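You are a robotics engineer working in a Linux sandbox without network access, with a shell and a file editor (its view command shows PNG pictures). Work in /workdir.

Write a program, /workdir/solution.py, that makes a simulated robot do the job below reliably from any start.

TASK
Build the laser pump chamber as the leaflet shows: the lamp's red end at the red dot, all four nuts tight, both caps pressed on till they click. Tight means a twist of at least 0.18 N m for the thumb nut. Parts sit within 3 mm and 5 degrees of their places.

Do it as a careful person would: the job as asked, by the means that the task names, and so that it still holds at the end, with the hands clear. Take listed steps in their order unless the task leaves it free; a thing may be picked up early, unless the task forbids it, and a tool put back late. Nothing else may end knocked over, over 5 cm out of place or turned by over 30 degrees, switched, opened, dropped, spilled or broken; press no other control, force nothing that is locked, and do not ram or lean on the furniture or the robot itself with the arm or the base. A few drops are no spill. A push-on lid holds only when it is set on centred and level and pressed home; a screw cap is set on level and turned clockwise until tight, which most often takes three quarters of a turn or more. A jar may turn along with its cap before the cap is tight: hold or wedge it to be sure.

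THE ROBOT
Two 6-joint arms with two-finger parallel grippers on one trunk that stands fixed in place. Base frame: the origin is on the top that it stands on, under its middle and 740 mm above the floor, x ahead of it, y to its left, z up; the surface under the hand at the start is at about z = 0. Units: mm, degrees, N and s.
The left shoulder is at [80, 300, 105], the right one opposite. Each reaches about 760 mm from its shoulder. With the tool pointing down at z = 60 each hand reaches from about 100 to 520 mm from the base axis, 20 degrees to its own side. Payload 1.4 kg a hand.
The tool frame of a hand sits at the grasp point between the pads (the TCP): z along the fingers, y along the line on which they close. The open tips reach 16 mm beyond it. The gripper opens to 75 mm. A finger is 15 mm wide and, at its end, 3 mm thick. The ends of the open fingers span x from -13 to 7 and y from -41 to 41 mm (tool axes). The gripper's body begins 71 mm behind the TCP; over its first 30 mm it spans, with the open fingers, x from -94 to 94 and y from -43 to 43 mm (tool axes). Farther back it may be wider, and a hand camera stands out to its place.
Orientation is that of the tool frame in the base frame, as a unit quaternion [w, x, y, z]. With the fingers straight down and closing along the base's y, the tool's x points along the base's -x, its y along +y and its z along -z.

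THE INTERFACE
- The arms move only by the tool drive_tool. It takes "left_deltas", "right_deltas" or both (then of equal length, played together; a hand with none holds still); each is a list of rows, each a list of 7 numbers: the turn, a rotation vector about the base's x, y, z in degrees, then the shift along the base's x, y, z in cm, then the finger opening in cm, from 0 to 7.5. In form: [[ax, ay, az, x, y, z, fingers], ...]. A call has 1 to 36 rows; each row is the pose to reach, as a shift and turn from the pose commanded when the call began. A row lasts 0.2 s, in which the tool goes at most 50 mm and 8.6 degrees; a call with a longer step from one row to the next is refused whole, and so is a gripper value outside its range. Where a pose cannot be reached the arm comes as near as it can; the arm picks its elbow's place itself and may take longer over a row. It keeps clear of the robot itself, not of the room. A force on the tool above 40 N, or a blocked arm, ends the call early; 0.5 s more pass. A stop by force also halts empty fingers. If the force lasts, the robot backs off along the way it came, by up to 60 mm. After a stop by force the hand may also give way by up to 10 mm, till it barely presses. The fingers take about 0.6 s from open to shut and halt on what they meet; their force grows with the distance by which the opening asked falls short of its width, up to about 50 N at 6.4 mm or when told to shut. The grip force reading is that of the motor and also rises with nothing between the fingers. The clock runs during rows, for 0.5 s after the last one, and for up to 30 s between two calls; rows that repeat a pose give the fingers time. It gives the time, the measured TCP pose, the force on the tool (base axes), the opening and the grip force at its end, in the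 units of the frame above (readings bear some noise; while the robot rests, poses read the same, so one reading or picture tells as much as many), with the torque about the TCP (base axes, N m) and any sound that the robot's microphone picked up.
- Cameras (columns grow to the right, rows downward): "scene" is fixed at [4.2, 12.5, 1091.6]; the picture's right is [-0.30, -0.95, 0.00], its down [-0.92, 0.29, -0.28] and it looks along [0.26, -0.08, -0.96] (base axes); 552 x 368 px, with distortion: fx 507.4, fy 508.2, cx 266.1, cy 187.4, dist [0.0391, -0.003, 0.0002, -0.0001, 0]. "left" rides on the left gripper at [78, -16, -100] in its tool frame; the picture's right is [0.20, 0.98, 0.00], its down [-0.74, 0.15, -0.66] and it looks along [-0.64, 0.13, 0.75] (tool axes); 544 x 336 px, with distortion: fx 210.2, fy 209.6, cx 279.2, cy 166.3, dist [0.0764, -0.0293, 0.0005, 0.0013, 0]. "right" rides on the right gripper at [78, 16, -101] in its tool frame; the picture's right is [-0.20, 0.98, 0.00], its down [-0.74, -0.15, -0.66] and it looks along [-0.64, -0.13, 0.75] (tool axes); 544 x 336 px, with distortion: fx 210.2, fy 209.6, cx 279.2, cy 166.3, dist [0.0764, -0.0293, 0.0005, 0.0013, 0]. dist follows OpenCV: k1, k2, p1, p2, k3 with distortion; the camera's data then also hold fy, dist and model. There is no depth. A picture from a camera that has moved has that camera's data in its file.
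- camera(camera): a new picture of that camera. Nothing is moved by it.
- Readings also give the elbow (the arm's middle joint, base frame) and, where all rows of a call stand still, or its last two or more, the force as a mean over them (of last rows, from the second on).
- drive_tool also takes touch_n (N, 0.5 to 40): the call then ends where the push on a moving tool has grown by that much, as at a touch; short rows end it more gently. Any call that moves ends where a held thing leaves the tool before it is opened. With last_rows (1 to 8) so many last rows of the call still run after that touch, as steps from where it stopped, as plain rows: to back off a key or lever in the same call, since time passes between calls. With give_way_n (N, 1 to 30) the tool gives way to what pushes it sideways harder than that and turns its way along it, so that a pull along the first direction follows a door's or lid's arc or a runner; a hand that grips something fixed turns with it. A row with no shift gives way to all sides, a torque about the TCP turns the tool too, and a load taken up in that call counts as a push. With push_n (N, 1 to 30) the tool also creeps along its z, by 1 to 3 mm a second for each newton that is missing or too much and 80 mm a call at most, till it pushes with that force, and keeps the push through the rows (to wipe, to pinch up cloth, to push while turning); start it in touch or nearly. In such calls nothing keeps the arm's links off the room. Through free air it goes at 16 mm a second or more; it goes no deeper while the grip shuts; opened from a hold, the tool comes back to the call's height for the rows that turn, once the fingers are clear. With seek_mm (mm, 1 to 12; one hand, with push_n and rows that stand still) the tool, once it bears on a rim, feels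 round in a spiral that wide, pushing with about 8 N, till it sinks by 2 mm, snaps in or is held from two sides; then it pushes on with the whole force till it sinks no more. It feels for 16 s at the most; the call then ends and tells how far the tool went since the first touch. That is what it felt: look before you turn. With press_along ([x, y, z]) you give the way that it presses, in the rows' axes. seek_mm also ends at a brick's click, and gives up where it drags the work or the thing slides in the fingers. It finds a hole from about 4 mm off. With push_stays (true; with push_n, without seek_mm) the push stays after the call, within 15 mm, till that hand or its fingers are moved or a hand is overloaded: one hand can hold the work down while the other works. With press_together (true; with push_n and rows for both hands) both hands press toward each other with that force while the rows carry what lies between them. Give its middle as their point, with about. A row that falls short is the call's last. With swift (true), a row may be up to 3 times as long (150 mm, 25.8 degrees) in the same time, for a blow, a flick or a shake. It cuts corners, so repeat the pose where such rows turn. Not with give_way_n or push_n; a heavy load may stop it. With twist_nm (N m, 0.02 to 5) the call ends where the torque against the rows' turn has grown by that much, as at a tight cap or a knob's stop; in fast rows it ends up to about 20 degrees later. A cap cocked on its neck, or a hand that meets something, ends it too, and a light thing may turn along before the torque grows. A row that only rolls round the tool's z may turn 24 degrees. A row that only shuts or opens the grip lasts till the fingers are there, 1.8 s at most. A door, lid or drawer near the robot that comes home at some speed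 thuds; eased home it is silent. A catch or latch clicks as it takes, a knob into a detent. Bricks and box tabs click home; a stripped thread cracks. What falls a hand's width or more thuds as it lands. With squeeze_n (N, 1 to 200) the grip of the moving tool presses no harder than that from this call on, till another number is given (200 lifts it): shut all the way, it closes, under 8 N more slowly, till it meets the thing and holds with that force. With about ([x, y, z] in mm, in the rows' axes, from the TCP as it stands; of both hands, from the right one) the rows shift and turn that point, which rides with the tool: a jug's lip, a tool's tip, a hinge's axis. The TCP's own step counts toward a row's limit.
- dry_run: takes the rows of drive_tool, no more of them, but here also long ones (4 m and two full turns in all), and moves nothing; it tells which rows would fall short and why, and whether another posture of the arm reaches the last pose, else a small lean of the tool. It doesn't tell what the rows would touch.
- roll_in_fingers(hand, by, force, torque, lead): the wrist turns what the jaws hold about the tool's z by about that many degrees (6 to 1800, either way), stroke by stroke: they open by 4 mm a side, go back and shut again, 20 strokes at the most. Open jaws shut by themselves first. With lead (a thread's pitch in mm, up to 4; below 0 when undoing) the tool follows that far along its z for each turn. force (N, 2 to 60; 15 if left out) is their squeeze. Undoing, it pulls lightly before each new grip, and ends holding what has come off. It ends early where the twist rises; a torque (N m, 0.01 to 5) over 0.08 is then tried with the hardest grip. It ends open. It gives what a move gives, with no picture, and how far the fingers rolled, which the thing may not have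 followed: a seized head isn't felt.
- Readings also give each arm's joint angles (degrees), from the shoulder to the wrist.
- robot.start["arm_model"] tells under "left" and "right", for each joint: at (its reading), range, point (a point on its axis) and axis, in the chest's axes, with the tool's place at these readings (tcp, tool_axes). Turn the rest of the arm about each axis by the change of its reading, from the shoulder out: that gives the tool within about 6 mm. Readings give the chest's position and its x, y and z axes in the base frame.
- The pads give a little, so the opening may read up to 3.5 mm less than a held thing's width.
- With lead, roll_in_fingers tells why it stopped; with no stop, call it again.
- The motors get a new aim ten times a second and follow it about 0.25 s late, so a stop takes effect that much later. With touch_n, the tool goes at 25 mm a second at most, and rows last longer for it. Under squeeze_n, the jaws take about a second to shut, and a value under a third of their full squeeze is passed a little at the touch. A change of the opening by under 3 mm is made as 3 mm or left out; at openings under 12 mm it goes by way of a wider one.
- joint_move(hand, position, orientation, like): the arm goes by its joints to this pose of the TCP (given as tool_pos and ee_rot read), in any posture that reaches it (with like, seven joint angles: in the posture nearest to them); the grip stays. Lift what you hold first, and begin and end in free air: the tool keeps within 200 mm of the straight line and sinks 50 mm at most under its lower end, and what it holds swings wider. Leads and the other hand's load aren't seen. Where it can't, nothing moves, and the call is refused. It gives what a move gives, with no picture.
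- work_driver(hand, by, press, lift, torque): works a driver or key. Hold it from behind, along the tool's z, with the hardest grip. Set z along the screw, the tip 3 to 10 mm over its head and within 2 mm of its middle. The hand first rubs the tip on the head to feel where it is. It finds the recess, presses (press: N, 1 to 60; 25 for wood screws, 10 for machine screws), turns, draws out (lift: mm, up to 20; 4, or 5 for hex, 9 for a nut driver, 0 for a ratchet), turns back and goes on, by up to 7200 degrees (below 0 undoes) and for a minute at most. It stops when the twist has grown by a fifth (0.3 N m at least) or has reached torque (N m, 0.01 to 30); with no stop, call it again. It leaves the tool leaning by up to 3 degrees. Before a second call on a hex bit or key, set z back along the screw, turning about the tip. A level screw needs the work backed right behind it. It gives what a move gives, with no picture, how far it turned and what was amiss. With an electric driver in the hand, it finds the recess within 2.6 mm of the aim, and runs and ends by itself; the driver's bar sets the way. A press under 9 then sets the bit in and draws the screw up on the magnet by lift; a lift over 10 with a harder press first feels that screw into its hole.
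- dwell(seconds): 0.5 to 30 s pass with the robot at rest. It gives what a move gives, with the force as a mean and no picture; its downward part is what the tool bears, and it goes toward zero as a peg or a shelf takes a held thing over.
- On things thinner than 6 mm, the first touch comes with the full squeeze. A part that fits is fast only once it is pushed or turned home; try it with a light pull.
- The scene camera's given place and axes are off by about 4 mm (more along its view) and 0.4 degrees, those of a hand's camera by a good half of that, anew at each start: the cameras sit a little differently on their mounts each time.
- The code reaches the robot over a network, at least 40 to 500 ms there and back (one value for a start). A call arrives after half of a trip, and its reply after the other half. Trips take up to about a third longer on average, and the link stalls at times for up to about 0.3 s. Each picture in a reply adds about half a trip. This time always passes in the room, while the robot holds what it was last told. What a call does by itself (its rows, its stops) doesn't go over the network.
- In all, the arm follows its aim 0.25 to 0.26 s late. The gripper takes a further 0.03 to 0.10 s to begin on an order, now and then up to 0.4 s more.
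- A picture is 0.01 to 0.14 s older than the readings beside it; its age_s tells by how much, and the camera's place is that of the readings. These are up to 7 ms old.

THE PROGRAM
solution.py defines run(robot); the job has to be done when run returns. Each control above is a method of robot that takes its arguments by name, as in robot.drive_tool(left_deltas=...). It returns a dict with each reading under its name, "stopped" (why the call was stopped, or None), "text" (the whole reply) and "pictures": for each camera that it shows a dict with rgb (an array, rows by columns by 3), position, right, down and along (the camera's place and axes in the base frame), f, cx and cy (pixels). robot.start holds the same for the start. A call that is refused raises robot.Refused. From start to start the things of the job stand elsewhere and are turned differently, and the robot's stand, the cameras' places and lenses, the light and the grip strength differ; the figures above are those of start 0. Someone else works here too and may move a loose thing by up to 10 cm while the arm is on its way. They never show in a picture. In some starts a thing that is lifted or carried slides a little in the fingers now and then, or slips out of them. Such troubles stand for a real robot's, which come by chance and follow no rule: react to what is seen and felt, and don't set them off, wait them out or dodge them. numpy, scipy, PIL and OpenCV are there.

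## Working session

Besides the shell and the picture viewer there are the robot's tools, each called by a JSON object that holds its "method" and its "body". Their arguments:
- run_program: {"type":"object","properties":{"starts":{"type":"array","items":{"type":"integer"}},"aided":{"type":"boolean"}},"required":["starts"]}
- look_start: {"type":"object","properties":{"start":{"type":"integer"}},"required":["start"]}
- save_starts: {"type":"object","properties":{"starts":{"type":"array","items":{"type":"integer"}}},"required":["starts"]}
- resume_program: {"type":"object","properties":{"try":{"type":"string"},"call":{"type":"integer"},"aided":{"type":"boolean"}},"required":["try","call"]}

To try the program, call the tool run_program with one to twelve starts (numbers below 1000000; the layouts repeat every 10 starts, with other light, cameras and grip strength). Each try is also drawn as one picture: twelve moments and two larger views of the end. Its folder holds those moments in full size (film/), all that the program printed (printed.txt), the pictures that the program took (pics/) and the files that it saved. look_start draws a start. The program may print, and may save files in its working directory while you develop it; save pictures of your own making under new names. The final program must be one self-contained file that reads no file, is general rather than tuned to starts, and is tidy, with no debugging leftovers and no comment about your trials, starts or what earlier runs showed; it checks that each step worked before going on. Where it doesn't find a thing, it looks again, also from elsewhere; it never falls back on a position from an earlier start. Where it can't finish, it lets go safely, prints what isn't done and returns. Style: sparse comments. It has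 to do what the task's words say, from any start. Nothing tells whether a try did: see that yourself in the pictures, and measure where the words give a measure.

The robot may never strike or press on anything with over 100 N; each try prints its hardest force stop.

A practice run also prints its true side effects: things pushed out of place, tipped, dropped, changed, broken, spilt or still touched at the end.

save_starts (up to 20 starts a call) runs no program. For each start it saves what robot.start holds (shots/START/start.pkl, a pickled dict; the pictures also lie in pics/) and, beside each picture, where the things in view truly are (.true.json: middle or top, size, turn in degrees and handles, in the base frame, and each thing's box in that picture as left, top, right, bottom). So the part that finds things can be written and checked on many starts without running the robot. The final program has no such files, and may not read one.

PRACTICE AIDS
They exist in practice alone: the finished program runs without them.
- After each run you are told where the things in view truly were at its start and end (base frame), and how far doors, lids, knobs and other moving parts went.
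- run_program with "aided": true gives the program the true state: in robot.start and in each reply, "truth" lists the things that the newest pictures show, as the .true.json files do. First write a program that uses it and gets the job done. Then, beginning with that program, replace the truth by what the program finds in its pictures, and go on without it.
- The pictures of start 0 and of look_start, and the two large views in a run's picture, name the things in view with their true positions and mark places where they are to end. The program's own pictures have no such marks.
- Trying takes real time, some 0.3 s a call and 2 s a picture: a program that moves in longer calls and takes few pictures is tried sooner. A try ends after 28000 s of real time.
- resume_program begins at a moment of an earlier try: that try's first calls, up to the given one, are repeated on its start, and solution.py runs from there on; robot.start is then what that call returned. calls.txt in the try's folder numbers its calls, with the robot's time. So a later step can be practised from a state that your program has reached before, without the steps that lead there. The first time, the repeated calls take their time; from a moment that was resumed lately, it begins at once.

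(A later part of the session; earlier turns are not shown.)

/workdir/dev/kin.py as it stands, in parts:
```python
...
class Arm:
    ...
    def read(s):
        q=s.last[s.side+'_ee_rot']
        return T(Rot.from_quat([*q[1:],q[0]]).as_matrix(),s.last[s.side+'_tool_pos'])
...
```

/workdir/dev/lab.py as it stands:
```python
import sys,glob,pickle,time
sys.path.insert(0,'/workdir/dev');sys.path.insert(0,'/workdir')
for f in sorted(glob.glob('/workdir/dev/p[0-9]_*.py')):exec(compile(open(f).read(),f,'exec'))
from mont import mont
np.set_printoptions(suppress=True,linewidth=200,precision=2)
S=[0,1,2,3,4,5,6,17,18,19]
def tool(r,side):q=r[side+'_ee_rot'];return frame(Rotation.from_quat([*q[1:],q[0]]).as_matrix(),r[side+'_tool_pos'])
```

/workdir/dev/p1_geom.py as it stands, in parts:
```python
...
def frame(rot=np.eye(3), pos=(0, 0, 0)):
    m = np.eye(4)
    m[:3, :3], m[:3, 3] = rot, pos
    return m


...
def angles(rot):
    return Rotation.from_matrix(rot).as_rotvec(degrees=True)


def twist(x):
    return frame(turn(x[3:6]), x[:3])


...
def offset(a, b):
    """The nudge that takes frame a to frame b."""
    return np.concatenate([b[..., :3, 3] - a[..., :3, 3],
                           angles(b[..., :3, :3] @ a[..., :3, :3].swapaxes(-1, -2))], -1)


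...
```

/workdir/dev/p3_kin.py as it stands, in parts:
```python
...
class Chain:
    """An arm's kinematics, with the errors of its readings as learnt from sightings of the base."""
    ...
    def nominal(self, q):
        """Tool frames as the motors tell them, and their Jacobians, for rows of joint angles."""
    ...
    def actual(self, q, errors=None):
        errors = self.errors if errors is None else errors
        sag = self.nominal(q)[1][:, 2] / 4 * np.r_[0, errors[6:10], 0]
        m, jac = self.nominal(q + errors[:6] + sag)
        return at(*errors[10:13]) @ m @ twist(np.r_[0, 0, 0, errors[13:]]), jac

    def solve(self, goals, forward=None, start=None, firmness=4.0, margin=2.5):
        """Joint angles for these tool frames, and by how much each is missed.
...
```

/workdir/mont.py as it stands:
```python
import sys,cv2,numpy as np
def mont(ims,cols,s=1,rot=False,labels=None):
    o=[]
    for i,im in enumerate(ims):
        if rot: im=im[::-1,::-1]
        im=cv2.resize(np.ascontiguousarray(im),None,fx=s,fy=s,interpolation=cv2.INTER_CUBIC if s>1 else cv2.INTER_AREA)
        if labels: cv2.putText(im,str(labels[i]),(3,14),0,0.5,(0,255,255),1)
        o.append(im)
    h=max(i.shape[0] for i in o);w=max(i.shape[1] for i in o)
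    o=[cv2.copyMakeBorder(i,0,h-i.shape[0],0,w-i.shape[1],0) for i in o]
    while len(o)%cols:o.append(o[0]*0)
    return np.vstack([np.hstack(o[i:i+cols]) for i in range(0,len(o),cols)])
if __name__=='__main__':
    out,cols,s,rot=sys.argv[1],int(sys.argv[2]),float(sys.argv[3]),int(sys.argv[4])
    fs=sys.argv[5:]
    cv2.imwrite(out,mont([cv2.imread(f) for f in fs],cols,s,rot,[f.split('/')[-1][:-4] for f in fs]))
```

```bash
cd /workdir && cat > /tmp/t3.py <<'E'
exec(open('/workdir/dev/lab.py').read())
cal=pickle.load(open('/tmp/cal2.pkl','rb'))
D=[]
for s in S:
    st=pickle.load(open(f'shots/{s}/start.pkl','rb'))
    for side in ('right','left'):
        M,res,e,B=cal[s,side];D.append((s,side,Chain(st,side),np.array([r[0] for r in res]),np.array([r[1] for r in res])))
def model(c,q,p):
    return at(0,0,0,p[22])@c.actual(q,p[:16])[0]@twist(np.r_[p[16:19],p[19:22]])
def run(name,sp,show=False):
    sp=np.array(sp,float)+1e-4;R=[];P=[]
    for s,side,c,q,seen in D:
        def r(p):return np.r_[(offset(model(c,q,p),seen)*[1,1,1,5,5,5]*2).ravel(),p/sp]
        o=least_squares(r,np.zeros(23),x_scale=sp,max_nfev=10);R.append(offset(model(c,q,o.x),seen));P.append(o.x)
        if show:print(s,side[0],o.x[sp>.001].round(1),np.sqrt((R[-1]**2).mean(0)).round(2))
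    print(name,np.sqrt((np.vstack(R)**2).mean(0)));P=np.array(P);print('  mean',P.mean(0)[sp>.001],'\n  sd',P.std(0)[sp>.001])
run('joints',[5]*6+[1]*4+[0]*3+[.2]*3+[0]*7,True)
run('joints+shift',[5]*6+[1]*4+[10,10,3]+[.2]*3+[0]*7)
run('joints+tool',[5]*6+[1]*4+[0]*3+[.2]*3+[10]*3+[0]*4)
run('joints+toolrot',[5]*6+[1]*4+[0]*3+[5]*3+[0]*7)
run('all',[5]*6+[1]*4+[10,10,3]+[5]*3+[10]*3+[0]*4,True)
E
python3 /tmp/t3.py
```

```text
0 r [ 0.4  1.1 -0.8  0.9  1.9 -1.6  0.1  0.4 -1.9 -1.2 -0.  -0.  -0.1] [0.77 1.16 0.58 0.21 0.17 0.15]
0 l [-1.9  6.5 -5.1  5.4 -0.1 -3.5  1.9 -0.6 -3.6 -3.7 -0.   0.2  0. ] [1.32 3.43 1.35 0.46 0.2  0.21]
1 r [ 0.7 -1.3  0.  -1.7  0.3 -1.2 -0.4 -0.8  0.3  1.5 -0.  -0.2 -0.1] [0.8  0.94 0.8  0.2  0.19 0.16]
1 l [ 0.7 -1.1 -1.7 -2.  -0.2  0.  -0.2 -2.4  1.6  1.1  0.  -0.3 -0.4] [1.32 1.64 2.12 0.36 0.39 0.21]
2 r [ 0.6  1.  -0.7  0.6  1.7 -2.6  0.2  0.5 -1.6 -0.5  0.1  0.  -0.2] [1.02 1.24 0.64 0.15 0.21 0.19]
2 l [ 1.3 -1.6 -0.7 -2.8  1.2  0.  -0.4 -2.   1.9  1.7 -0.  -0.3 -0.3] [1.18 1.83 1.41 0.49 0.38 0.21]
3 r [-1.   1.7 -1.3  1.7 -0.8 -0.9  0.4  0.1 -2.5 -1.4 -0.   0.1  0. ] [0.69 1.48 0.7  0.14 0.24 0.13]
3 l [-0.8  3.7 -4.2  2.8  0.8 -0.4  1.  -1.6 -0.7 -1.8  0.1  0.2  0. ] [1.12 2.31 0.83 0.34 0.16 0.15]
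4 r [ 1.2 -2.4  1.  -3.   0.4 -1.2 -0.6 -0.8  1.   2.1  0.  -0.3  0. ] [0.95 1.17 0.9  0.18 0.19 0.14]
4 l [-0.9  2.8 -3.1  2.6  0.3  0.5  0.6 -0.7 -1.3 -1.  -0.1  0.1 -0.1] [1.08 1.99 2.27 0.27 0.36 0.21]
5 r [-0.5  1.2 -0.8  1.3  0.2  0.7  0.1  0.3 -2.2 -0.8 -0.   0.1 -0.1] [0.7  1.29 0.6  0.15 0.19 0.15]
5 l [-0.5  3.1 -3.9  2.1  1.  -0.3  0.7 -1.5 -0.2 -0.6  0.   0.1 -0.1] [1.37 1.83 2.12 0.55 0.38 0.34]
6 r [-0.   1.1 -1.2  1.   1.   1.3  0.1 -0.2 -1.8 -0.2 -0.1 -0.2 -0.1] [0.58 1.01 0.62 0.29 0.18 0.22]
6 l [-1.   4.8 -5.1  3.9  1.  -1.6  1.4 -1.7 -1.  -2.3 -0.   0.1  0. ] [1.06 2.72 0.54 0.31 0.17 0.2 ]
17 r [-1.   2.2 -2.4  1.9  0.2  2.4  0.6 -0.9 -1.9 -1.1 -0.2 -0.   0.1] [0.85 1.69 0.45 0.11 0.25 0.15]
17 l [ 0.2 -0.4 -3.  -1.3 -0.1  1.8  0.1 -3.4  2.9  1.4  0.2 -0.4 -0.3] [1.44 1.35 1.72 0.24 0.35 0.17]
18 r [ 0.8  0.7 -0.6  0.5  2.7 -0.1 -0.1  0.4 -1.3 -0.5 -0.  -0.  -0.1] [0.64 0.85 0.52 0.26 0.17 0.18]
18 l [ 0.4  0.1 -0.9 -0.1  2.   2.5 -0.1 -0.5 -0.2  0.  -0.1 -0.1  0.1] [0.55 0.7  0.37 0.17 0.14 0.15]
19 r [-0.9  2.7 -1.6  2.4 -0.2 -2.7  0.4  0.7 -2.9 -1.6  0.1  0.3 -0.3] [0.85 1.94 1.13 0.27 0.28 0.16]
19 l [ 0.5 -1.   0.1 -1.3  0.2 -2.2 -0.4 -0.4  0.1  0.3 -0.   0.   0.1] [0.72 0.82 0.41 0.14 0.13 0.23]
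joints [0.99 1.71 1.17 0.29 0.25 0.19]
  mean [-0.09  1.24 -1.8   0.74  0.67 -0.46  0.27 -0.75 -0.77 -0.44 -0.01 -0.03 -0.1 ] 
  sd [0.86 2.21 1.7  2.19 0.87 1.64 0.62 1.04 1.65 1.44 0.08 0.18 0.14]
joints+shift [0.76 0.75 0.9  0.29 0.22 0.19]
  mean [ 0.26  0.81 -1.32  0.64  0.66 -0.08  0.14 -0.64 -0.47  0.01  2.42  1.98  0.11 -0.06 -0.08 -0.  ] 
  sd [0.3  1.31 0.91 1.95 0.9  1.75 0.4  0.41 0.57 0.4  8.04 2.48 2.74 0.07 0.1  0.06]
joints+tool [0.97 1.29 1.12 0.29 0.24 0.19]
  mean [  0.     0.88   2.01  -2.45   0.68  -0.36   0.08  -0.19  -0.31  -0.49  -0.03  -0.03  -0.    -0.61   0.68 -13.85] 
  sd [ 0.77  1.77  2.03  1.58  0.88  1.75  0.43  1.02  1.38  0.62  0.08  0.1   0.    1.3   1.03 12.76]
joints+toolrot [1.   1.67 1.16 0.29 0.25 0.19]
  mean [-0.09  1.25 -1.8   0.75  0.68 -0.47  0.27 -0.74 -0.78 -0.41 -0.03 -0.04 -0.5 ] 
  sd [0.87 2.17 1.73 2.17 0.88 1.48 0.61 1.07 1.57 1.51 0.09 0.21 0.72]
0 r [  0.6  -0.4   2.3  -1.4   2.   -0.9  -0.3   0.1  -0.6  -0.    4.2   2.2  -2.   -0.2  -0.3  -0.7  -0.8  -1.  -11.2] [0.69 0.58 0.31 0.2  0.15 0.15]
0 l [ -0.    2.7   1.5   1.6  -0.1  -1.    0.8  -0.3  -0.5  -0.5  15.    4.   -2.1   0.   -0.3   0.7  -1.    1.3 -16.2] [0.95 0.82 0.29 0.46 0.24 0.21]
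1 r [-0.1 -0.2  0.8 -2.8  0.2 -1.1 -0.2 -0.2 -0.3  0.3 -6.3  2.  -3.4 -0.  -0.  -0.9 -0.4 -0.9 -9. ] [0.57 0.65 0.4  0.19 0.15 0.16]
1 l [ -0.1   1.9   1.1  -5.3  -0.4  -0.3   0.4  -0.4  -0.6  -1.4 -13.2   1.8   2.9  -0.1   0.1   0.1  -0.7   1.4 -14. ] [0.78 0.81 1.48 0.35 0.22 0.21]
2 r [ 0.5 -0.5  1.2 -1.   1.9 -1.6 -0.1 -0.3 -0.3  0.1  3.9  4.4 -3.3 -0.1 -0.1 -1.3 -0.3 -1.5 -8.9] [0.61 0.46 0.3  0.11 0.2  0.19]
2 l [  0.3   1.6   1.1  -5.5   0.9  -0.5   0.3  -0.2  -0.5  -1.2 -13.8   1.2   4.5  -0.1   0.1   0.2  -0.1   1.2  -9.6] [0.83 0.78 0.53 0.49 0.19 0.21]
3 r [-0.2 -0.1  0.9  0.4 -0.7 -0.1 -0.1 -0.  -1.  -0.1  7.1 -0.7 -3.2 -0.1 -0.1  0.  -0.3 -0.6 -7.2] [0.62 0.58 0.47 0.14 0.22 0.13]
3 l [  0.1   2.1   1.9  -1.8   0.8   0.2   0.4  -0.9   0.8  -1.1   6.    2.9   1.9   0.1   0.2  -0.3  -0.4   0.4 -17.2] [0.93 0.81 0.89 0.35 0.18 0.15]
4 r [  0.2  -0.7   2.3  -4.8   0.3  -1.2  -0.3   0.1  -0.1   0.5  -8.9   2.6  -2.5   0.   -0.1  -0.9  -0.6  -1.6 -11.5] [0.56 0.47 0.31 0.18 0.13 0.14]
4 l [ -0.1   1.6   2.2  -1.4   0.2   0.7   0.2   0.1  -0.3  -0.6   4.5   3.2   3.1  -0.2   0.1  -0.8  -0.3   0.4 -13.8] [0.75 0.75 2.2  0.29 0.38 0.21]
5 r [ 0.1 -0.6  1.9 -0.5  0.3  0.6 -0.3  0.1 -0.7  0.3  6.6  0.4 -2.6 -0.1 -0.1  0.6 -0.3 -0.  -9. ] [0.5  0.53 0.37 0.12 0.16 0.15]
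5 l [ -0.2   2.8   2.9  -3.7   0.9   0.    0.5  -0.3   0.1  -0.9  -0.1   2.3   6.3  -0.    0.2  -0.2  -0.6   1.  -19.4] [1.03 0.99 2.01 0.57 0.38 0.34]
6 r [  0.1   0.2   1.6  -1.1   1.1   0.7  -0.2  -0.1  -1.    0.3   2.1   0.9  -1.7  -0.2  -0.3   0.7  -0.5   0.1 -10.5] [0.46 0.75 0.65 0.29 0.17 0.21]
6 l [  0.1   2.6   1.1  -0.5   1.   -0.3   0.7  -1.1   1.   -1.3   8.4   3.4   1.   -0.   -0.    0.2  -0.3   0.8 -16.4] [0.82 0.93 0.56 0.32 0.21 0.2 ]
17 r [ -0.1   0.4   1.3  -0.4   0.3   1.7   0.   -0.5  -0.3   0.3   7.   -1.9  -2.9  -0.2  -0.2   1.6  -0.6   0.6 -11.7] [0.61 0.62 0.41 0.07 0.22 0.15]
17 l [ -0.4   2.3   0.9  -5.2  -0.4   0.7   0.5  -0.9   1.1  -1.4 -11.5   2.9   1.5   0.    0.   -0.8  -0.2   0.4 -17.6] [0.8  0.66 0.52 0.23 0.16 0.17]
18 r [ 0.8 -0.3  1.8 -1.4  2.8 -0.2 -0.3  0.2 -0.4  0.2  2.2  2.3 -1.7 -0.2 -0.2 -0.1 -0.7 -0.4 -9.3] [0.47 0.57 0.42 0.24 0.17 0.17]
18 l [ 0.4 -0.2  0.9 -1.6  2.   1.3 -0.2 -0.4  0.  -0.3  0.4 -0.4  0.7 -0.1 -0.1 -1.2  0.1 -0.7 -5.6] [0.55 0.57 0.39 0.16 0.14 0.15]
19 r [-0.5  0.1  0.8  1.  -0.1 -1.4 -0.2 -0.4 -0.9 -0.1  8.9  3.7 -2.3 -0.1 -0.  -1.2 -0.1 -1.  -6.6] [0.47 0.66 0.68 0.23 0.23 0.16]
19 l [ 0.1 -1.   2.4 -3.5  0.2 -1.5 -0.4 -0.3  0.3 -0.4 -1.6 -2.6  0.   0.   0.1  1.2 -0.1  1.4 -9.8] [0.49 0.73 0.42 0.13 0.12 0.23]
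all [0.7  0.7  0.87 0.29 0.21 0.19]
  mean [  0.09   0.73   1.55  -1.95   0.66  -0.2    0.06  -0.29  -0.22  -0.37   1.05   1.72  -0.29  -0.07  -0.05  -0.15  -0.41   0.07 -11.71] 
  sd [0.31 1.28 0.62 2.06 0.91 0.93 0.37 0.34 0.59 0.64 7.79 1.87 2.8  0.08 0.15 0.81 0.27 0.95 3.86]
```

```bash
cd /workdir && cat > /tmp/t4.py <<'E'
exec(open('/workdir/dev/lab.py').read())
cal=pickle.load(open('/tmp/cal2.pkl','rb'))
for s,side in [(0,'right'),(0,'left'),(4,'right'),(4,'left'),(18,'left')]:
    st=pickle.load(open(f'shots/{s}/start.pkl','rb'))
    M,res,e,B=cal[s,side];c=Chain(st,side);q=np.array([r[0] for r in res]);seen=np.array([r[1] for r in res])
    th=np.array([c.solve([a],c.nominal,b,margin=-20)[0][0] for a,b in zip(seen,q)])
    rd=c.nominal(q)[0];print(s,side)
    for i in range(len(q)):
        d=inv(rd[i])@seen[i]
        print(q[i].round(0),'dq',(th-q)[i].round(1),'world',offset(rd[i],seen[i]).round(1),'tool',d[:3,3].round(1),angles(d[:3,:3]).round(1))
E
python3 /tmp/t4.py
```

```text
0 right
[39. 27. 72. 78. 92. 39.] dq [ 0.6  1.2 -1.6  1.   2.  -1.7] world [ 2.8 -1.7 -1.1 -2.  -0.8  2.2] tool [-2.7 -1.7  1.3] [ 1.9 -0.7 -2.3]
[37. 27. 75. 79. 90. 76.] dq [ 0.6  1.  -1.3  0.8  2.3 -1.8] world [ 2.  -2.2 -2.2 -2.1 -1.   2.4] tool [-3.  -0.4  2.2] [ 1.  -2.1 -2.4]
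[ 41.  20.  82.  73.  84. -48.] dq [ 0.3  1.  -1.3  1.   1.8 -1.7] world [ 4.7 -1.8  0.2 -1.8 -0.8  1.8] tool [ 1.7 -4.7 -0.5] [ 0.6  1.8 -1.9]
[46. 30. 67. 70. 90.  1.] dq [ 0.2  1.3 -1.6  1.2  1.9 -2. ] world [ 4.7 -2.8 -1.4 -2.2 -1.   1.8] tool [-1.  -5.4  1.6] [ 1.8  0.8 -2.2]
[34. 37. 54. 77. 93. 14.] dq [ 0.7  0.9 -1.3  0.8  2.  -1.7] world [ 1.9 -0.7 -0.7 -2.2 -0.9  2. ] tool [-1.3 -1.3  1. ] [ 1.9 -0.1 -2.4]
[42. 33. 67. 81. 90. 42.] dq [ 0.2  1.4 -1.8  1.1  2.1 -1.9] world [ 4.9 -3.4 -2.  -2.  -0.9  2.1] tool [-4.9 -3.3  2. ] [ 2.  -0.9 -2.1]
[ 11. -10. 111.  82.  90.  11.] dq [ 0.4  0.8 -0.8 -0.1  1.5 -1.8] world [ 4.3 -3.6  0.4 -1.4 -0.3  2.3] tool [-4.3 -3.6 -0.6] [ 1.5 -0.3 -2.3]
[ 39.  -2. 104.  78.  90.  39.] dq [ 0.3  1.  -1.   0.5  2.1 -1.7] world [ 5.1 -3.5 -0.5 -1.9 -1.   2. ] tool [-5.1 -3.5  0.4] [ 2. -1. -2.]
0 left
[38. 28. 71. 78. 92. 38.] dq [-1.7  4.1 -5.7  6.   0.2 -3.3] world [ 5.3 13.4 -0.   3.   3.5 -1.6] tool [-5.3 13.4  0.3] [-2.9  3.5  1.8]
[37. 26. 76. 79. 90. 77.] dq [-1.6  4.3 -5.8  6.3  0.6 -3.4] world [ 4.  12.8 -1.2  3.2  3.7 -1.8] tool [-11.3   7.3   1.3] [-4.8  0.7  1.8]
[ 41.  20.  83.  73.  84. -48.] dq [-2.2  3.3 -3.8  5.2 -0.1 -3.5] world [ 6.3 13.9 -1.8  2.7  3.3 -1.3] tool [14.   6.5 -0. ] [3.4 2.8 0.9]
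[47. 31. 66. 70. 90.  1.] dq [-2.   3.5 -4.8  5.9 -0.1 -3.5] world [ 7.4 16.6 -3.1  3.7  2.8 -1.4] tool [ 7.3 16.9  1.5] [-0.2  4.6  1.5]
[34. 37. 54. 77. 93. 14.] dq [-1.1  4.8 -7.6  7.2  0.3 -2.9] world [ 2.  11.8 -1.8  3.1  3.4 -1.7] tool [ 2.5 11.7  1.3] [-1.3  4.2  2.1]
[42. 34. 64. 83. 90. 42.] dq [-1.9  4.2 -6.1  6.3  0.6 -3.3] world [ 7.4 15.   0.1  3.3  3.  -1.4] tool [-7.3 15.  -0.1] [-3.3  3.   1.4]
[ 10. -11. 111.  82.  90.  10.] dq [-2.7  6.1 -4.7  4.1 -0.8 -4.8] world [ 6.9  8.5  4.  -0.4  5.5 -2.1] tool [-6.8  8.5 -4.3] [0.3 5.5 2.1]
[ 39.  -1. 104.  78.  90.  40.] dq [-3.   3.9 -3.5  4.3  0.4 -4.6] world [ 8.  14.1  1.8  3.   3.6 -1.6] tool [-8.  14.  -1.8] [-3.   3.6  1.6]
4 right
[39. 26. 74. 77. 92. 39.] dq [ 1.4 -1.7  2.3 -3.3  0.4 -1.1] world [-1.5  7.7  0.   1.4 -2.5  2.4] tool [ 1.5  7.7 -0.1] [-1.5 -2.4 -2.3]
[36. 27. 74. 79. 90. 76.] dq [ 1.3 -2.   2.7 -3.6  0.4 -1.2] world [-2.7  7.5  0.4  1.5 -2.5  2.5] tool [ 6.8  4.1 -0.5] [-2.8 -1.1 -2.5]
[ 41.  20.  83.  73.  84. -48.] dq [ 1.3 -1.7  2.2 -3.5  0.6 -0.9] world [ 0.7  8.7  0.6  1.6 -2.8  2.1] tool [-8.7 -0.6  0.6] [ 2.4 -1.6 -2.5]
[46. 30. 68. 70. 90.  1.] dq [ 1.2 -1.7  2.5 -3.6  0.6 -1.2] world [-0.5  7.8  1.   1.4 -2.5  2.2] tool [-5.3  5.8  0.2] [ 0.3 -2.8 -2.3]
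[34. 37. 55. 76. 93. 13.] dq [ 1.2 -2.8  4.3 -4.6  0.6 -1.3] world [-0.8  7.3  1.8  1.  -3.   2.3] tool [-2.2  7.1 -1.3] [-0.4 -3.1 -2.3]
[42. 33. 65. 82. 90. 43.] dq [ 1.1 -1.4  2.2 -3.4  0.4 -1.2] world [-0.1  7.1 -1.   1.5 -2.2  2.2] tool [0.2 7.1 1. ] [-1.5 -2.2 -2.2]
[ 11. -10. 110.  82.  90.  11.] dq [ 0.8 -2.4  1.6 -2.6 -0.  -1.4] world [ 2.7  2.  -1.5  0.7 -3.4  2.2] tool [-2.7  2.   1.4] [-0.6 -3.4 -2.2]
[ 40.  -0. 103.  78.  90.  40.] dq [ 1.6 -1.5  1.2 -2.7  0.4 -0.5] world [-0.1  7.  -0.7  1.6 -2.5  2.2] tool [0.1 7.  0.7] [-1.6 -2.5 -2.2]
4 left
[39. 27. 71. 78. 92. 39.] dq [-0.7  1.9 -2.6  2.7  0.4  0.8] world [ 3.   4.1 -0.3  1.5  1.3  1.4] tool [-3.   4.1  0.5] [-1.6  1.3 -1.4]
[37. 27. 75. 79. 90. 76.] dq [-0.7  1.9 -2.5  2.6  0.6  0.8] world [ 3.9  4.7 -1.3  1.7  1.2  1.5] tool [-6.   1.2  1.3] [-2.1 -0.1 -1.5]
[ 41.  20.  83.  73.  84. -48.] dq [-0.9  1.4 -1.5  2.   0.6  0.8] world [ 2.3  7.1 -1.2  1.7  1.2  1.7] tool [7.2 2.4 0.2] [ 0.9  1.7 -1.9]
[46. 30. 68. 70. 90.  1.] dq [-0.9  1.8 -2.4  2.8  0.4  0.7] world [ 3.5  7.  -1.9  1.8  1.4  1.7] tool [2.9 7.4 1.3] [-0.7  2.2 -1.6]
[34. 37. 54. 77. 93. 13.] dq [-0.5  2.3 -3.6  3.2  0.3  0.9] world [ 1.6  4.1 -1.2  1.2  1.5  1.5] tool [0.2 4.4 1.2] [-0.9  1.8 -1.3]
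[42. 33. 65. 82. 90. 43.] dq [-1.   2.1 -2.8  2.8  0.6  0.6] world [ 5.3  6.1 -1.   1.8  1.1  1.6] tool [-5.3  6.   1.1] [-1.8  1.1 -1.6]
[  9. -11. 111.  82.  90.   9.] dq [-1.5  2.6 -1.9  1.2 -0.1 -0.3] world [5.1 3.9 1.1 0.2 1.8 1.3] tool [-5.1  3.9 -1.3] [-0.1  1.8 -1.3]
[ 40.  -1. 103.  78.  90.  40.] dq [-1.7  2.6 -3.8  4.4  0.1  0.4] world [3.8 5.7 7.6 2.1 2.4 2. ] tool [-3.8  5.7 -7.6] [-2.1  2.4 -2. ]
18 left
[38. 27. 73. 77. 91. 39.] dq [ 0.7  0.3 -0.5 -0.   2.2  2.6] world [ 2.7 -1.6 -0.7  1.4 -1.5  2.1] tool [-2.7 -1.6  0.9] [-1.5 -1.5 -2. ]
[37. 27. 74. 80. 90. 76.] dq [ 0.7  0.3 -0.5 -0.   2.3  2.6] world [ 3.9 -0.6 -1.8  1.7 -1.6  1.9] tool [-2.6 -3.   1.8] [-0.3 -2.3 -1.9]
[ 41.  19.  83.  73.  84. -48.] dq [ 0.5 -0.2  0.4 -0.7  2.2  2.7] world [ 1.4  1.9  0.2  1.3 -1.5  2.4] tool [ 1.8  1.5 -0.5] [-1.9  1.3 -2.2]
[46. 30. 67. 70. 90.  1.] dq [ 0.3  0.3 -0.3 -0.1  2.1  2.4] world [ 2.4  0.1 -0.8  1.  -1.2  2.4] tool [-1.4  1.8  1.1] [-2.  -0.2 -2.1]
[34. 37. 54. 77. 93. 13.] dq [ 0.5  0.1 -0.1 -0.4  2.   2.3] world [ 2.4 -1.  -0.3  0.9 -1.3  2.1] tool [-2.5 -0.1  0.8] [-1.7 -0.9 -1.8]
[42. 34. 64. 82. 91. 43.] dq [ 0.3  0.4 -0.5 -0.1  2.2  2.4] world [ 4.4 -0.1 -1.9  1.5 -1.7  2.1] tool [-4.4 -0.1  1.9] [-1.5 -1.7 -2.1]
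[ 10. -11. 111.  82.  90.  11.] dq [ 0.4  0.  -0.4 -0.4  1.8  2.6] world [ 3.5  1.5  0.6  1.7 -1.1  2.1] tool [-3.5  1.5 -0.8] [-1.6 -1.1 -2.2]
[ 40.  -1. 103.  78.  90.  40.] dq [ 0.4  0.4 -0.7  0.2  2.1  2.7] world [ 4.6 -0.   0.2  1.6 -1.5  2.2] tool [-4.6 -0.  -0.3] [-1.5 -1.5 -2.2]
```

```bash
cd /workdir && cat > /tmp/t3.py <<'E'
exec(open('/workdir/dev/lab.py').read())
cal=pickle.load(open('/tmp/cal2.pkl','rb'))
D=[]
for s in S:
    st=pickle.load(open(f'shots/{s}/start.pkl','rb'))
    for side in ('right','left'):
        M,res,e,B=cal[s,side];res=res[:7]
        D.append((s,side,Chain(st,side),np.array([r[0] for r in res]),np.array([inv(r[1])@B for r in res]),B))
def model(c,q,p):
    e=p[:16].copy();e[10:13]=0
    m=c.actual(np.vstack([c.home,q]),e)[0]@twist(np.r_[p[16:19],p[19:22]])
    sh=c.tool[:3,3]-m[0,:3,3]+p[10:13]
    return at(*sh)@m[1:]
def run(name,sp,show=False):
    sp=np.array(sp,float)+1e-4;R=[];P=[]
    for s,side,c,q,seen,B in D:
        def r(p):return np.r_[(offset(model(c,q,p)@seen,B)*[2,2,2,4,4,4]).ravel(),p/sp]
        o=least_squares(r,np.zeros(23),x_scale=sp,max_nfev=10);R.append(offset(model(c,q,o.x)@seen,B));P.append(o.x)
        if show:print(s,side[0],o.x[sp>.001].round(1),np.sqrt((R[-1]**2).mean(0)).round(2))
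    print(name,np.sqrt((np.vstack(R)**2).mean(0)));P=np.array(P);print('  mean',P.mean(0)[sp>.001],'\n  sd',P.std(0)[sp>.001])
    print(np.mean(R[::2],0),np.mean(R[1::2],0),sep='\n')
run('joints+shift',[1,1,1,3,3,3]+[.5]*4+[10,10,5]+[.2]*3+[0]*7,True)
run('all',[1,1,1,3,3,3]+[.5]*4+[10,10,5]+[1]*3+[5]*3+[0]*4,True)
E
python3 /tmp/t3.py
```

```text
0 r [ 0.8 -1.2 -0.2  1.1  1.9 -1.4 -0.7 -0.2 -0.5 -0.1  3.3 -0.3  0.6 -0.2 -0.2  0. ] [0.68 0.64 0.48 0.16 0.26 0.14]
0 l [-0.2  0.9 -1.1  4.8  0.  -1.8 -0.1 -0.3 -0.5 -0.3  1.9  3.7  2.1  0.2 -0.3  0. ] [0.88 0.67 0.55 0.38 0.54 0.23]
1 r [ 0.3 -1.5 -0.6 -0.8  0.1 -1.6 -0.7 -0.2 -0.5  0.3  3.1  0.9 -0.1 -0.  -0.  -0. ] [0.54 0.64 0.45 0.18 0.27 0.16]
1 l [-0.2 -0.1 -1.4 -1.6 -0.4 -0.6 -0.4 -0.2 -0.4 -0.4  2.7  0.5  0.2  0.1 -0.1 -0.1] [0.78 0.67 0.68 0.29 0.37 0.2 ]
2 r [ 0.7 -1.  -0.6  1.   1.8 -2.7 -0.4 -0.4 -0.7  0.2  3.6  0.1  1.1 -0.  -0.1 -0. ] [0.55 0.46 0.29 0.1  0.25 0.2 ]
2 l [-0.2  0.3 -0.5 -3.5  1.  -1.2 -0.6 -0.2 -0.1  0.1  1.6  3.2 -0.8  0.2 -0.  -0.1] [0.88 0.73 0.86 0.4  0.49 0.22]
3 r [ 0.  -1.  -0.7  2.3 -0.8  0.1 -0.5 -0.1 -0.6  0.   3.4  0.7  1.1 -0.  -0.1  0.1] [0.56 0.44 0.42 0.12 0.26 0.12]
3 l [ 0.   0.6 -0.5  1.7  0.9  0.4 -0.4 -0.5 -0.1  0.   2.   3.5  0.4  0.3  0.   0. ] [0.89 0.9  0.8  0.27 0.52 0.15]
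4 r [ 0.4 -1.4 -0.2 -2.4  0.1 -2.  -0.6 -0.3 -0.4  0.4  3.2  1.2 -0.7  0.1 -0.1  0.1] [0.61 0.55 0.34 0.17 0.22 0.13]
4 l [ 0.2 -0.3 -0.5  2.1  0.4  1.7 -0.4 -0.1 -0.4  0.2  3.   0.8  0.8  0.1  0.  -0.1] [0.75 0.67 0.64 0.23 0.27 0.14]
5 r [ 0.3 -1.1 -0.4  1.6  0.2  1.4 -0.6 -0.3 -0.8  0.2  3.4  1.3  0.3 -0.1 -0.   0. ] [0.61 0.52 0.41 0.12 0.2  0.16]
5 l [-0.3 -0.1 -0.3  0.9  1.1 -0.  -0.7 -0.4 -0.1 -0.   0.9  3.2  0.2  0.5  0.  -0. ] [0.84 1.   1.04 0.44 0.61 0.31]
6 r [ 0.4 -1.2 -0.7  1.4  0.9  1.6 -0.8 -0.4 -0.9  0.2  2.8  0.7 -0.1 -0.2 -0.2  0. ] [0.67 0.74 0.77 0.24 0.37 0.18]
6 l [ 0.2  0.5 -0.7  2.9  1.1 -0.4 -0.2 -0.4 -0.2 -0.   2.   4.   2.   0.2 -0.1 -0. ] [0.89 0.82 0.68 0.24 0.58 0.19]
17 r [ 0.3 -0.8 -0.6  2.1  0.2  3.6 -0.4 -0.3 -0.6  0.1  3.8  0.5  0.5 -0.2 -0.1  0. ] [0.58 0.55 0.34 0.06 0.26 0.12]
17 l [-0.3  0.4 -1.  -1.7 -0.3  1.5 -0.3 -0.2  0.   0.1  2.1  2.4  0.4  0.2 -0.  -0.1] [0.83 0.71 0.61 0.19 0.46 0.14]
18 r [ 0.9 -1.  -0.2  0.4  2.7 -0.2 -0.7 -0.2 -0.4  0.1  2.9 -0.5  0.4 -0.2 -0.1  0. ] [0.56 0.62 0.53 0.21 0.3  0.16]
18 l [ 0.5 -0.9 -0.  -0.3  2.   2.5 -0.6 -0.3 -0.4  0.3  2.9  0.5  0.2 -0.  -0.1 -0. ] [0.54 0.62 0.46 0.16 0.22 0.14]
19 r [-0.  -1.1 -0.6  2.9 -0.3 -2.2 -0.8 -0.3 -0.9  0.3  3.5  0.7 -0.5 -0.1 -0.1 -0. ] [0.42 0.69 0.78 0.22 0.35 0.15]
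19 l [ 0.4 -1.8 -0.  -0.7  0.2 -2.4 -0.7 -0.3 -0.2  0.3  3.4 -1.5 -0.1  0.1  0.  -0.1] [0.84 0.65 0.4  0.1  0.2  0.22]
joints+shift [0.71 0.68 0.61 0.24 0.37 0.18]
  mean [ 0.22 -0.6  -0.55  0.72  0.63 -0.18 -0.52 -0.28 -0.43  0.11  2.77  1.29  0.41  0.05 -0.08 -0.01] 
  sd [0.36 0.78 0.34 1.99 0.89 1.74 0.2  0.09 0.26 0.2  0.75 1.5  0.74 0.17 0.08 0.05]
[[-0.9   0.63 -0.07 -0.1  -0.03  0.1 ]
 [-0.47  0.23 -0.24 -0.08 -0.26  0.18]
 [ 0.2  -0.29 -0.19 -0.15 -0.19 -0.21]
 [ 0.32 -0.61  0.19 -0.17 -0.09 -0.05]
 [-0.37  0.38  0.62  0.02 -0.59  0.17]
 [ 0.79 -0.91 -0.79 -0.21 -0.03 -0.06]
 [ 0.45  0.57  0.49  0.2   0.15 -0.1 ]]
[[-0.82 -0.66  0.01  0.11 -0.15 -0.04]
 [-0.56 -0.25 -0.4   0.2  -0.19 -0.12]
 [ 0.51  0.36 -0.83 -0.1  -0.58  0.18]
 [ 0.43  0.87  0.03  0.14 -0.34  0.19]
 [-0.94 -1.11  0.9   0.04 -0.45 -0.16]
 [ 1.33  0.93 -0.61  0.25 -0.27  0.16]
 [ 0.05 -0.14  0.92 -0.56  0.65 -0.21]]
0 r [ 0.8 -0.9  0.5  0.4  1.9 -1.3 -0.6 -0.1 -0.3 -0.   3.3 -0.5  0.6 -0.2 -0.4 -0.1 -0.  -0.6 -5.5] [0.63 0.6  0.46 0.18 0.24 0.13]
0 l [ -0.3   1.2   0.2   3.7   0.1  -1.8   0.   -0.2  -0.   -0.2   1.2   4.2   2.1   0.3  -0.5   0.2  -0.1   0.8 -10.3] [0.66 0.63 0.51 0.37 0.51 0.23]
1 r [ 0.3 -1.2 -0.1 -1.4  0.1 -1.5 -0.6 -0.1 -0.4  0.1  3.1  0.8 -0.1 -0.1 -0.1 -0.2  0.3 -0.3 -3.6] [0.52 0.62 0.48 0.2  0.24 0.16]
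1 l [-0.1  0.  -0.4 -2.5 -0.2 -0.4 -0.4 -0.1 -0.1 -0.3  2.7  0.5  0.3  0.3 -0.1  0.  -0.6  1.3 -8.4] [0.59 0.59 0.6  0.31 0.37 0.2 ]
2 r [ 0.7 -0.8  0.1  0.2  1.8 -2.5 -0.3 -0.3 -0.4  0.1  3.7 -0.1  1.1 -0.  -0.2 -0.3  0.  -0.6 -5.8] [0.48 0.44 0.3  0.11 0.23 0.2 ]
2 l [-0.1  0.7  0.6 -4.6  1.1 -1.  -0.4 -0.2  0.1 -0.3  1.5  3.2 -0.7  0.3 -0.1  0.1  0.3  1.3 -7.1] [0.64 0.64 0.8  0.4  0.49 0.22]
3 r [-0.  -0.8  0.   1.6 -0.8  0.1 -0.4 -0.1 -0.4 -0.1  3.3  0.5  1.1 -0.1 -0.2  0.   0.  -0.7 -5.7] [0.45 0.4  0.4  0.13 0.25 0.12]
3 l [-0.   0.9  0.6  0.6  0.9  0.3 -0.3 -0.4  0.1 -0.3  1.7  3.9  0.4  0.5 -0.1 -0.   0.4  0.4 -7.2] [0.79 0.79 0.75 0.26 0.5  0.15]
4 r [ 0.4 -1.2  0.3 -2.9  0.1 -1.7 -0.5 -0.3 -0.3  0.2  3.3  1.2 -0.7  0.  -0.2 -0.2  0.4 -0.7 -3.3] [0.54 0.51 0.36 0.18 0.22 0.14]
4 l [ 0.2 -0.1  0.4  1.2  0.5  1.5 -0.4 -0.1 -0.2 -0.2  2.8  1.   0.9  0.3 -0.  -0.2  0.3  0.8 -5.9] [0.62 0.61 0.57 0.22 0.28 0.14]
5 r [ 0.3 -0.9  0.2  1.   0.2  1.3 -0.5 -0.2 -0.6  0.1  3.5  1.1  0.3 -0.1 -0.1  0.2  0.2 -0.3 -4.4] [0.54 0.51 0.43 0.12 0.19 0.16]
5 l [-0.4  0.3  0.9 -0.3  1.3 -0.  -0.6 -0.3  0.3 -0.4  0.5  3.6  0.3  0.7 -0.1 -0.   0.5  0.8 -8.2] [0.58 0.89 0.94 0.44 0.61 0.32]
6 r [ 0.4 -0.9  0.2  0.6  0.9  1.5 -0.7 -0.3 -0.7  0.1  2.8  0.7 -0.1 -0.3 -0.4  0.2  0.3 -0.6 -6.3] [0.55 0.7  0.76 0.26 0.34 0.18]
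6 l [ 0.2  0.9  0.5  1.8  1.1 -0.4 -0.1 -0.4  0.2 -0.3  1.6  4.4  2.   0.3 -0.3  0.   0.3  0.7 -8.1] [0.73 0.77 0.65 0.23 0.55 0.18]
17 r [ 0.2 -0.5  0.2  1.4  0.2  3.2 -0.3 -0.3 -0.4  0.1  3.7  0.3  0.5 -0.3 -0.3  0.4  0.  -0.4 -5.8] [0.49 0.52 0.3  0.08 0.24 0.12]
17 l [-0.3  0.9  0.1 -2.9 -0.3  1.4 -0.2 -0.2  0.3 -0.2  1.8  2.6  0.5  0.3 -0.2 -0.2  0.3  0.8 -7.7] [0.65 0.64 0.57 0.16 0.44 0.15]
18 r [ 0.9 -0.7  0.5 -0.3  2.7 -0.2 -0.6 -0.2 -0.2 -0.   3.  -0.6  0.5 -0.3 -0.3  0.   0.2 -0.6 -5.4] [0.43 0.59 0.51 0.22 0.29 0.16]
18 l [ 0.5 -0.6  0.4 -0.8  1.9  2.3 -0.4 -0.3 -0.3  0.1  2.9  0.5  0.2  0.  -0.2 -0.3  0.5  0.2 -2.2] [0.51 0.58 0.48 0.14 0.23 0.14]
19 r [-0.1 -0.9 -0.   2.3 -0.3 -2.  -0.7 -0.2 -0.8  0.   3.4  0.6 -0.5 -0.2 -0.2 -0.2  0.4 -0.4 -3.4] [0.41 0.65 0.77 0.24 0.34 0.14]
19 l [ 0.5 -1.6  0.7 -1.4  0.2 -2.2 -0.6 -0.3 -0.1  0.   3.3 -1.4 -0.   0.1 -0.1  0.2  0.4  0.9 -4.8] [0.73 0.61 0.41 0.11 0.2  0.22]
all [0.58 0.62 0.58 0.24 0.36 0.18]
  mean [ 0.2  -0.32  0.3  -0.1   0.67 -0.17 -0.42 -0.22 -0.21 -0.07  2.66  1.33  0.43  0.08 -0.2  -0.02  0.21  0.14 -5.96] 
  sd [0.36 0.81 0.3  1.98 0.88 1.58 0.2  0.08 0.3  0.18 0.9  1.67 0.73 0.28 0.12 0.17 0.25 0.7  1.97]
[[-0.75  0.6  -0.05 -0.08  0.03  0.11]
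 [-0.38  0.07 -0.19  0.04 -0.17  0.18]
 [-0.23 -0.17 -0.22 -0.2  -0.33 -0.21]
 [ 0.42 -0.34  0.24 -0.25 -0.07 -0.06]
 [-0.17  0.32  0.65 -0.03 -0.52  0.16]
 [ 0.64 -1.03 -0.82 -0.17  0.03 -0.06]
 [ 0.48  0.55  0.39  0.19  0.06 -0.09]]
[[-0.61 -0.6   0.03  0.09 -0.06 -0.05]
 [-0.39 -0.01 -0.24  0.08 -0.03 -0.12]
 [-0.18  0.18 -0.85 -0.08 -0.76  0.18]
 [ 0.57  0.49  0.05  0.23 -0.33  0.2 ]
 [-0.62 -1.01  0.86  0.12 -0.38 -0.16]
 [ 1.12  1.1  -0.62  0.22 -0.18  0.16]
 [ 0.12 -0.15  0.77 -0.54  0.54 -0.22]]
```

```bash
cd /workdir && cat > /tmp/t3.py <<'E'
exec(open('/workdir/dev/lab.py').read())
cal=pickle.load(open('/tmp/cal2.pkl','rb'))
D=[]
def cam(p):return frame(Rotation.from_matrix(np.array([p['right'],p['down'],p['along']]).T).as_matrix(),p['position'])
for s in S:
    st,log=pickle.load(open(f'runs/005_start{s}/log.pkl','rb'))
    for side in ('right','left'):
        M,res,e,B=cal[s,side];res=res[:7];c=Chain(st,side)
        LL=[l for l in log if l[1]==side][:9]
        if s<1:
            for l in LL:d=inv(tool(l[2],side))@cam(l[3]);print(d[:3,3],angles(d[:3,:3]),l[2][side+'_contact_force'])
        Q=np.array([l[2][side+'_joint angles'] for l in LL])[:,c.joints]
        sg=np.zeros_like(Q)
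        for i in range(1,9):sg[i]=np.clip(sg[i-1]+(Q[i]-Q[i-1])/.4,-1,1)
        D.append((s,side,c,np.array([r[0] for r in res]),np.array([inv(r[1])@B for r in res]),B,sg[[3,4,5,6,7,8,1]]))
def model(c,q,p,sg):
    e=p[:16].copy();e[10:13]=0
    m=c.actual(np.vstack([c.home,q+sg*p[19:25]]),e)[0]@twist(np.r_[p[16:19],0,0,0])
    sh=c.tool[:3,3]-m[0,:3,3]+p[10:13]
    return at(*sh)@m[1:]
def run(name,sp,show=False):
    sp=np.array(sp,float)+1e-4;R=[];P=[]
    for s,side,c,q,seen,B,sg in D:
        def r(p):return np.r_[(offset(model(c,q,p,sg)@seen,B)*[2,2,2,4,4,4]).ravel(),p/sp]
        o=least_squares(r,np.zeros(25),x_scale=sp,max_nfev=10);R.append(offset(model(c,q,o.x,sg)@seen,B));P.append(o.x)
        if show:print(s,side[0],o.x[sp>.001].round(2),np.sqrt((R[-1]**2).mean(0)).round(2))
    print(name,np.sqrt((np.vstack(R)**2).mean(0)));P=np.array(P);print('  mean',P.mean(0)[sp>.001],'\n  sd',P.std(0)[sp>.001])
    print(np.mean(R[::2],0),np.mean(R[1::2],0),sep='\n')
run('joints+shift',[1,1,1,3,3,3]+[.5]*4+[10,10,5]+[.2]*3+[0]*3+[.3]*6,True)
E
python3 /tmp/t3.py
```

```text
[ 78.47  15.45 -99.55] [-29.33 -36.23  96.94] [1.4, -1.6, 1.9]
[ 78.49  15.84 -99.74] [-29.42 -36.27  96.81] [1.6, 0.6, 1.2]
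[ 78.2  15.5 -99.7] [-29.38 -36.28  96.91] [-0.9, -1.2, -0.6]
[ 78.5   15.91 -99.39] [-29.35 -36.23  96.89] [-2.0, -1.4, -0.8]
[ 78.05  15.33 -99.38] [-29.53 -36.27  96.88] [1.4, 1.8, 0.7]
[ 79.09  16.52 -99.6 ] [-29.51 -36.24  96.99] [1.4, 0.9, 0.5]
[ 79.1   15.68 -99.65] [-29.43 -36.24  96.85] [-2.3, -2.2, -0.6]
[ 78.81  15.61 -99.27] [-29.42 -36.28  96.93] [-1.5, -0.4, -1.5]
[ 78.16  15.39 -99.28] [-29.35 -36.27  96.94] [2.4, 2.5, 1.3]
[  76.69  -16.56 -101.17] [-34.27 -27.97  74.78] [0.7, 1.2, -0.4]
[  76.39  -16.75 -101.38] [-34.25 -27.95  74.83] [2.3, 0.5, 1.5]
[  76.41  -16.64 -101.54] [-34.26 -27.9   74.88] [1.3, -0.1, -0.1]
[  76.5   -16.91 -101.17] [-34.25 -27.91  74.74] [-2.3, 0.5, -0.1]
[  77.22  -17.55 -101.47] [-34.34 -27.88  74.85] [1.2, -0.2, 0.9]
[  77.5   -14.88 -101.22] [-34.35 -28.11  74.67] [0.5, -0.7, 0.1]
[  76.61  -15.53 -100.9 ] [-34.29 -28.08  74.73] [-0.6, 1.9, 0.0]
[  76.18  -16.17 -100.94] [-34.22 -27.98  74.79] [-2.9, 0.6, -0.8]
[  76.88  -16.74 -101.22] [-34.33 -28.04  74.7 ] [1.9, -1.6, 1.3]
0 r [ 0.45 -0.69 -0.41  0.91  1.76 -1.7  -0.54 -0.21 -0.52 -0.46  2.09 -1.36  0.42 -0.04 -0.28 -0.04 -0.13 -0.04  0.   -0.1  -0.07 -0.05] [0.25 0.38 0.29 0.16 0.2  0.06]
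0 l [-0.29  1.05 -0.47  3.95 -0.01 -1.74 -0.01 -0.44 -0.2  -0.75  0.97  4.04  2.11  0.2  -0.3   0.13 -0.15 -0.12 -0.09 -0.01  0.02 -0.17] [0.54 0.39 0.3  0.36 0.51 0.2 ]
1 r [-0.06 -0.94 -0.84 -0.86 -0.05 -1.95 -0.56 -0.14 -0.5   0.04  1.89 -0.11 -0.28  0.09 -0.11 -0.01 -0.11 -0.07 -0.02 -0.09 -0.1  -0.02] [0.32 0.43 0.26 0.18 0.21 0.08]
1 l [-0.45  0.28 -0.37 -3.   -0.41 -0.76 -0.28 -0.4  -0.19 -0.64  1.32  1.31  0.2   0.13 -0.14  0.02 -0.13 -0.13 -0.13  0.02 -0.06  0.01] [0.23 0.45 0.45 0.3  0.32 0.22]
2 r [ 0.46 -0.61 -0.8   0.99  1.66 -2.93 -0.26 -0.29 -0.65 -0.02  2.71 -0.57  0.93  0.09 -0.15 -0.01 -0.1  -0.03 -0.01 -0.08 -0.06 -0.08] [0.23 0.38 0.19 0.1  0.21 0.11]
2 l [-0.58  0.98 -0.2  -4.38  0.78 -1.54 -0.36 -0.46 -0.07 -0.25  0.25  4.57 -1.03  0.01 -0.12 -0.01 -0.13 -0.09 -0.04 -0.05 -0.15 -0.07] [0.17 0.35 0.61 0.38 0.42 0.2 ]
3 r [-0.33 -0.51 -0.63  1.88 -0.91 -0.23 -0.38 -0.13 -0.49 -0.27  2.11 -0.16  0.95  0.04 -0.19  0.01 -0.12 -0.07 -0.04 -0.09 -0.05 -0.04] [0.17 0.28 0.26 0.14 0.2  0.04]
3 l [-0.55  1.37 -0.11  0.89  0.67 -0.13 -0.18 -0.46  0.08 -0.39 -0.32  5.13  0.2   0.16 -0.06  0.09 -0.2  -0.12 -0.09 -0.12 -0.13  0.03] [0.29 0.35 0.6  0.27 0.46 0.15]
4 r [ 0.22 -1.12 -0.24 -2.41  0.12 -2.08 -0.51 -0.21 -0.16 -0.05  2.38  0.85 -0.9   0.05 -0.14 -0.03 -0.14 -0.09 -0.06 -0.04  0.03 -0.03] [0.16 0.35 0.2  0.16 0.18 0.04]
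4 l [-0.16  0.   -0.11  1.29  0.31  1.39 -0.38 -0.32 -0.21 -0.23  1.55  1.77  0.81  0.04 -0.02  0.02 -0.13 -0.12 -0.06 -0.05 -0.06 -0.04] [0.14 0.27 0.35 0.22 0.23 0.14]
5 r [-0.   -0.7  -0.6   1.51  0.03  1.15 -0.48 -0.34 -0.8   0.01  2.4   0.46  0.12  0.03 -0.1   0.01 -0.11 -0.05 -0.   -0.07 -0.08 -0.05] [0.3  0.39 0.31 0.12 0.16 0.1 ]
5 l [-0.81  0.48 -0.3   0.29  0.95 -0.36 -0.59 -0.6  -0.06 -0.43 -0.53  4.54  0.06  0.29 -0.1   0.07 -0.14 -0.09 -0.01 -0.11 -0.14 -0.15] [0.35 0.57 0.8  0.44 0.57 0.33]
6 r [ 0.09 -0.81 -0.77  1.1   0.74  1.36 -0.75 -0.45 -0.84 -0.21  1.63 -0.15 -0.27 -0.08 -0.3  -0.02 -0.14 -0.09 -0.02 -0.08 -0.06 -0.07] [0.32 0.49 0.6  0.24 0.31 0.06]
6 l [-0.26  1.18 -0.21  1.99  0.94 -0.89 -0.03 -0.53  0.03 -0.5  -0.07  5.39  1.81  0.06 -0.21  0.07 -0.19 -0.12 -0.08 -0.07 -0.09  0.06] [0.42 0.44 0.46 0.23 0.52 0.1 ]
17 r [-0.   -0.35 -0.67  1.9   0.1   3.38 -0.31 -0.37 -0.62 -0.19  2.92 -0.26  0.34 -0.1  -0.19 -0.01 -0.11 -0.04  0.   -0.06 -0.06 -0.06] [0.22 0.28 0.18 0.08 0.22 0.05]
17 l [-0.83  1.18 -0.64 -2.67 -0.5   1.02 -0.09 -0.46 -0.11 -0.13  0.31  3.91  0.16  0.07 -0.15  0.04 -0.16 -0.05 -0.02 -0.03 -0.16  0.05] [0.16 0.35 0.43 0.16 0.41 0.11]
18 r [ 0.53 -0.35 -0.44  0.15  2.48 -0.54 -0.52 -0.29 -0.48 -0.09  1.71 -1.81  0.19  0.02 -0.19 -0.01 -0.11 -0.05  0.01 -0.11 -0.15 -0.09] [0.19 0.41 0.35 0.21 0.23 0.08]
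18 l [ 0.19 -0.52 -0.42 -0.27  1.84  2.22 -0.47 -0.35 -0.43 -0.    1.9   1.44  0.1  -0.13 -0.16 -0.01 -0.11 -0.05  0.03 -0.09 -0.08 -0.03] [0.26 0.35 0.25 0.13 0.19 0.04]
19 r [-0.26 -1.   -0.6   2.69 -0.36 -2.38 -0.78 -0.3  -0.68  0.06  2.51  0.14 -0.45 -0.01 -0.09 -0.04 -0.08 -0.12 -0.05 -0.08 -0.04 -0.06] [0.38 0.6  0.55 0.21 0.31 0.11]
19 l [ 0.02 -0.87 -0.16 -1.13 -0.   -2.87 -0.44 -0.38 -0.28  0.19  2.05  0.12 -0.42 -0.15 -0.04 -0.03 -0.12 -0.04 -0.01 -0.11 -0.18 -0.05] [0.45 0.47 0.21 0.1  0.12 0.14]
joints+shift [0.3  0.41 0.42 0.23 0.33 0.14]
  mean [-0.13 -0.1  -0.45  0.24  0.51 -0.48 -0.4  -0.36 -0.36 -0.22  1.49  1.46  0.25  0.04 -0.15  0.01 -0.13 -0.08 -0.03 -0.07 -0.08 -0.05] 
  sd [0.39 0.82 0.23 2.05 0.87 1.71 0.21 0.12 0.27 0.24 1.02 2.23 0.77 0.1  0.08 0.05 0.03 0.03 0.04 0.03 0.05 0.06]
[[ 0.01  0.32 -0.37 -0.09 -0.07  0.07]
 [-0.15 -0.26 -0.07  0.   -0.21  0.01]
 [-0.09  0.04  0.08 -0.19 -0.21 -0.03]
 [-0.   -0.18 -0.11 -0.21 -0.06 -0.  ]
 [-0.06 -0.16  0.48 -0.07 -0.44 -0.01]
 [-0.22 -0.49 -0.22 -0.14  0.04  0.  ]
 [ 0.52  0.73  0.21  0.2   0.13 -0.03]]
[[ 0.23 -0.12 -0.34  0.14 -0.17 -0.  ]
 [ 0.04  0.21 -0.05  0.09 -0.13  0.08]
 [-0.14 -0.08 -0.53 -0.05 -0.54  0.  ]
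 [ 0.01  0.47 -0.31  0.22 -0.29  0.12]
 [-0.27 -0.41  0.59  0.14 -0.31  0.05]
 [-0.03  0.32  0.1   0.15 -0.17  0.07]
 [ 0.18 -0.38  0.54 -0.55  0.6  -0.3 ]]
```

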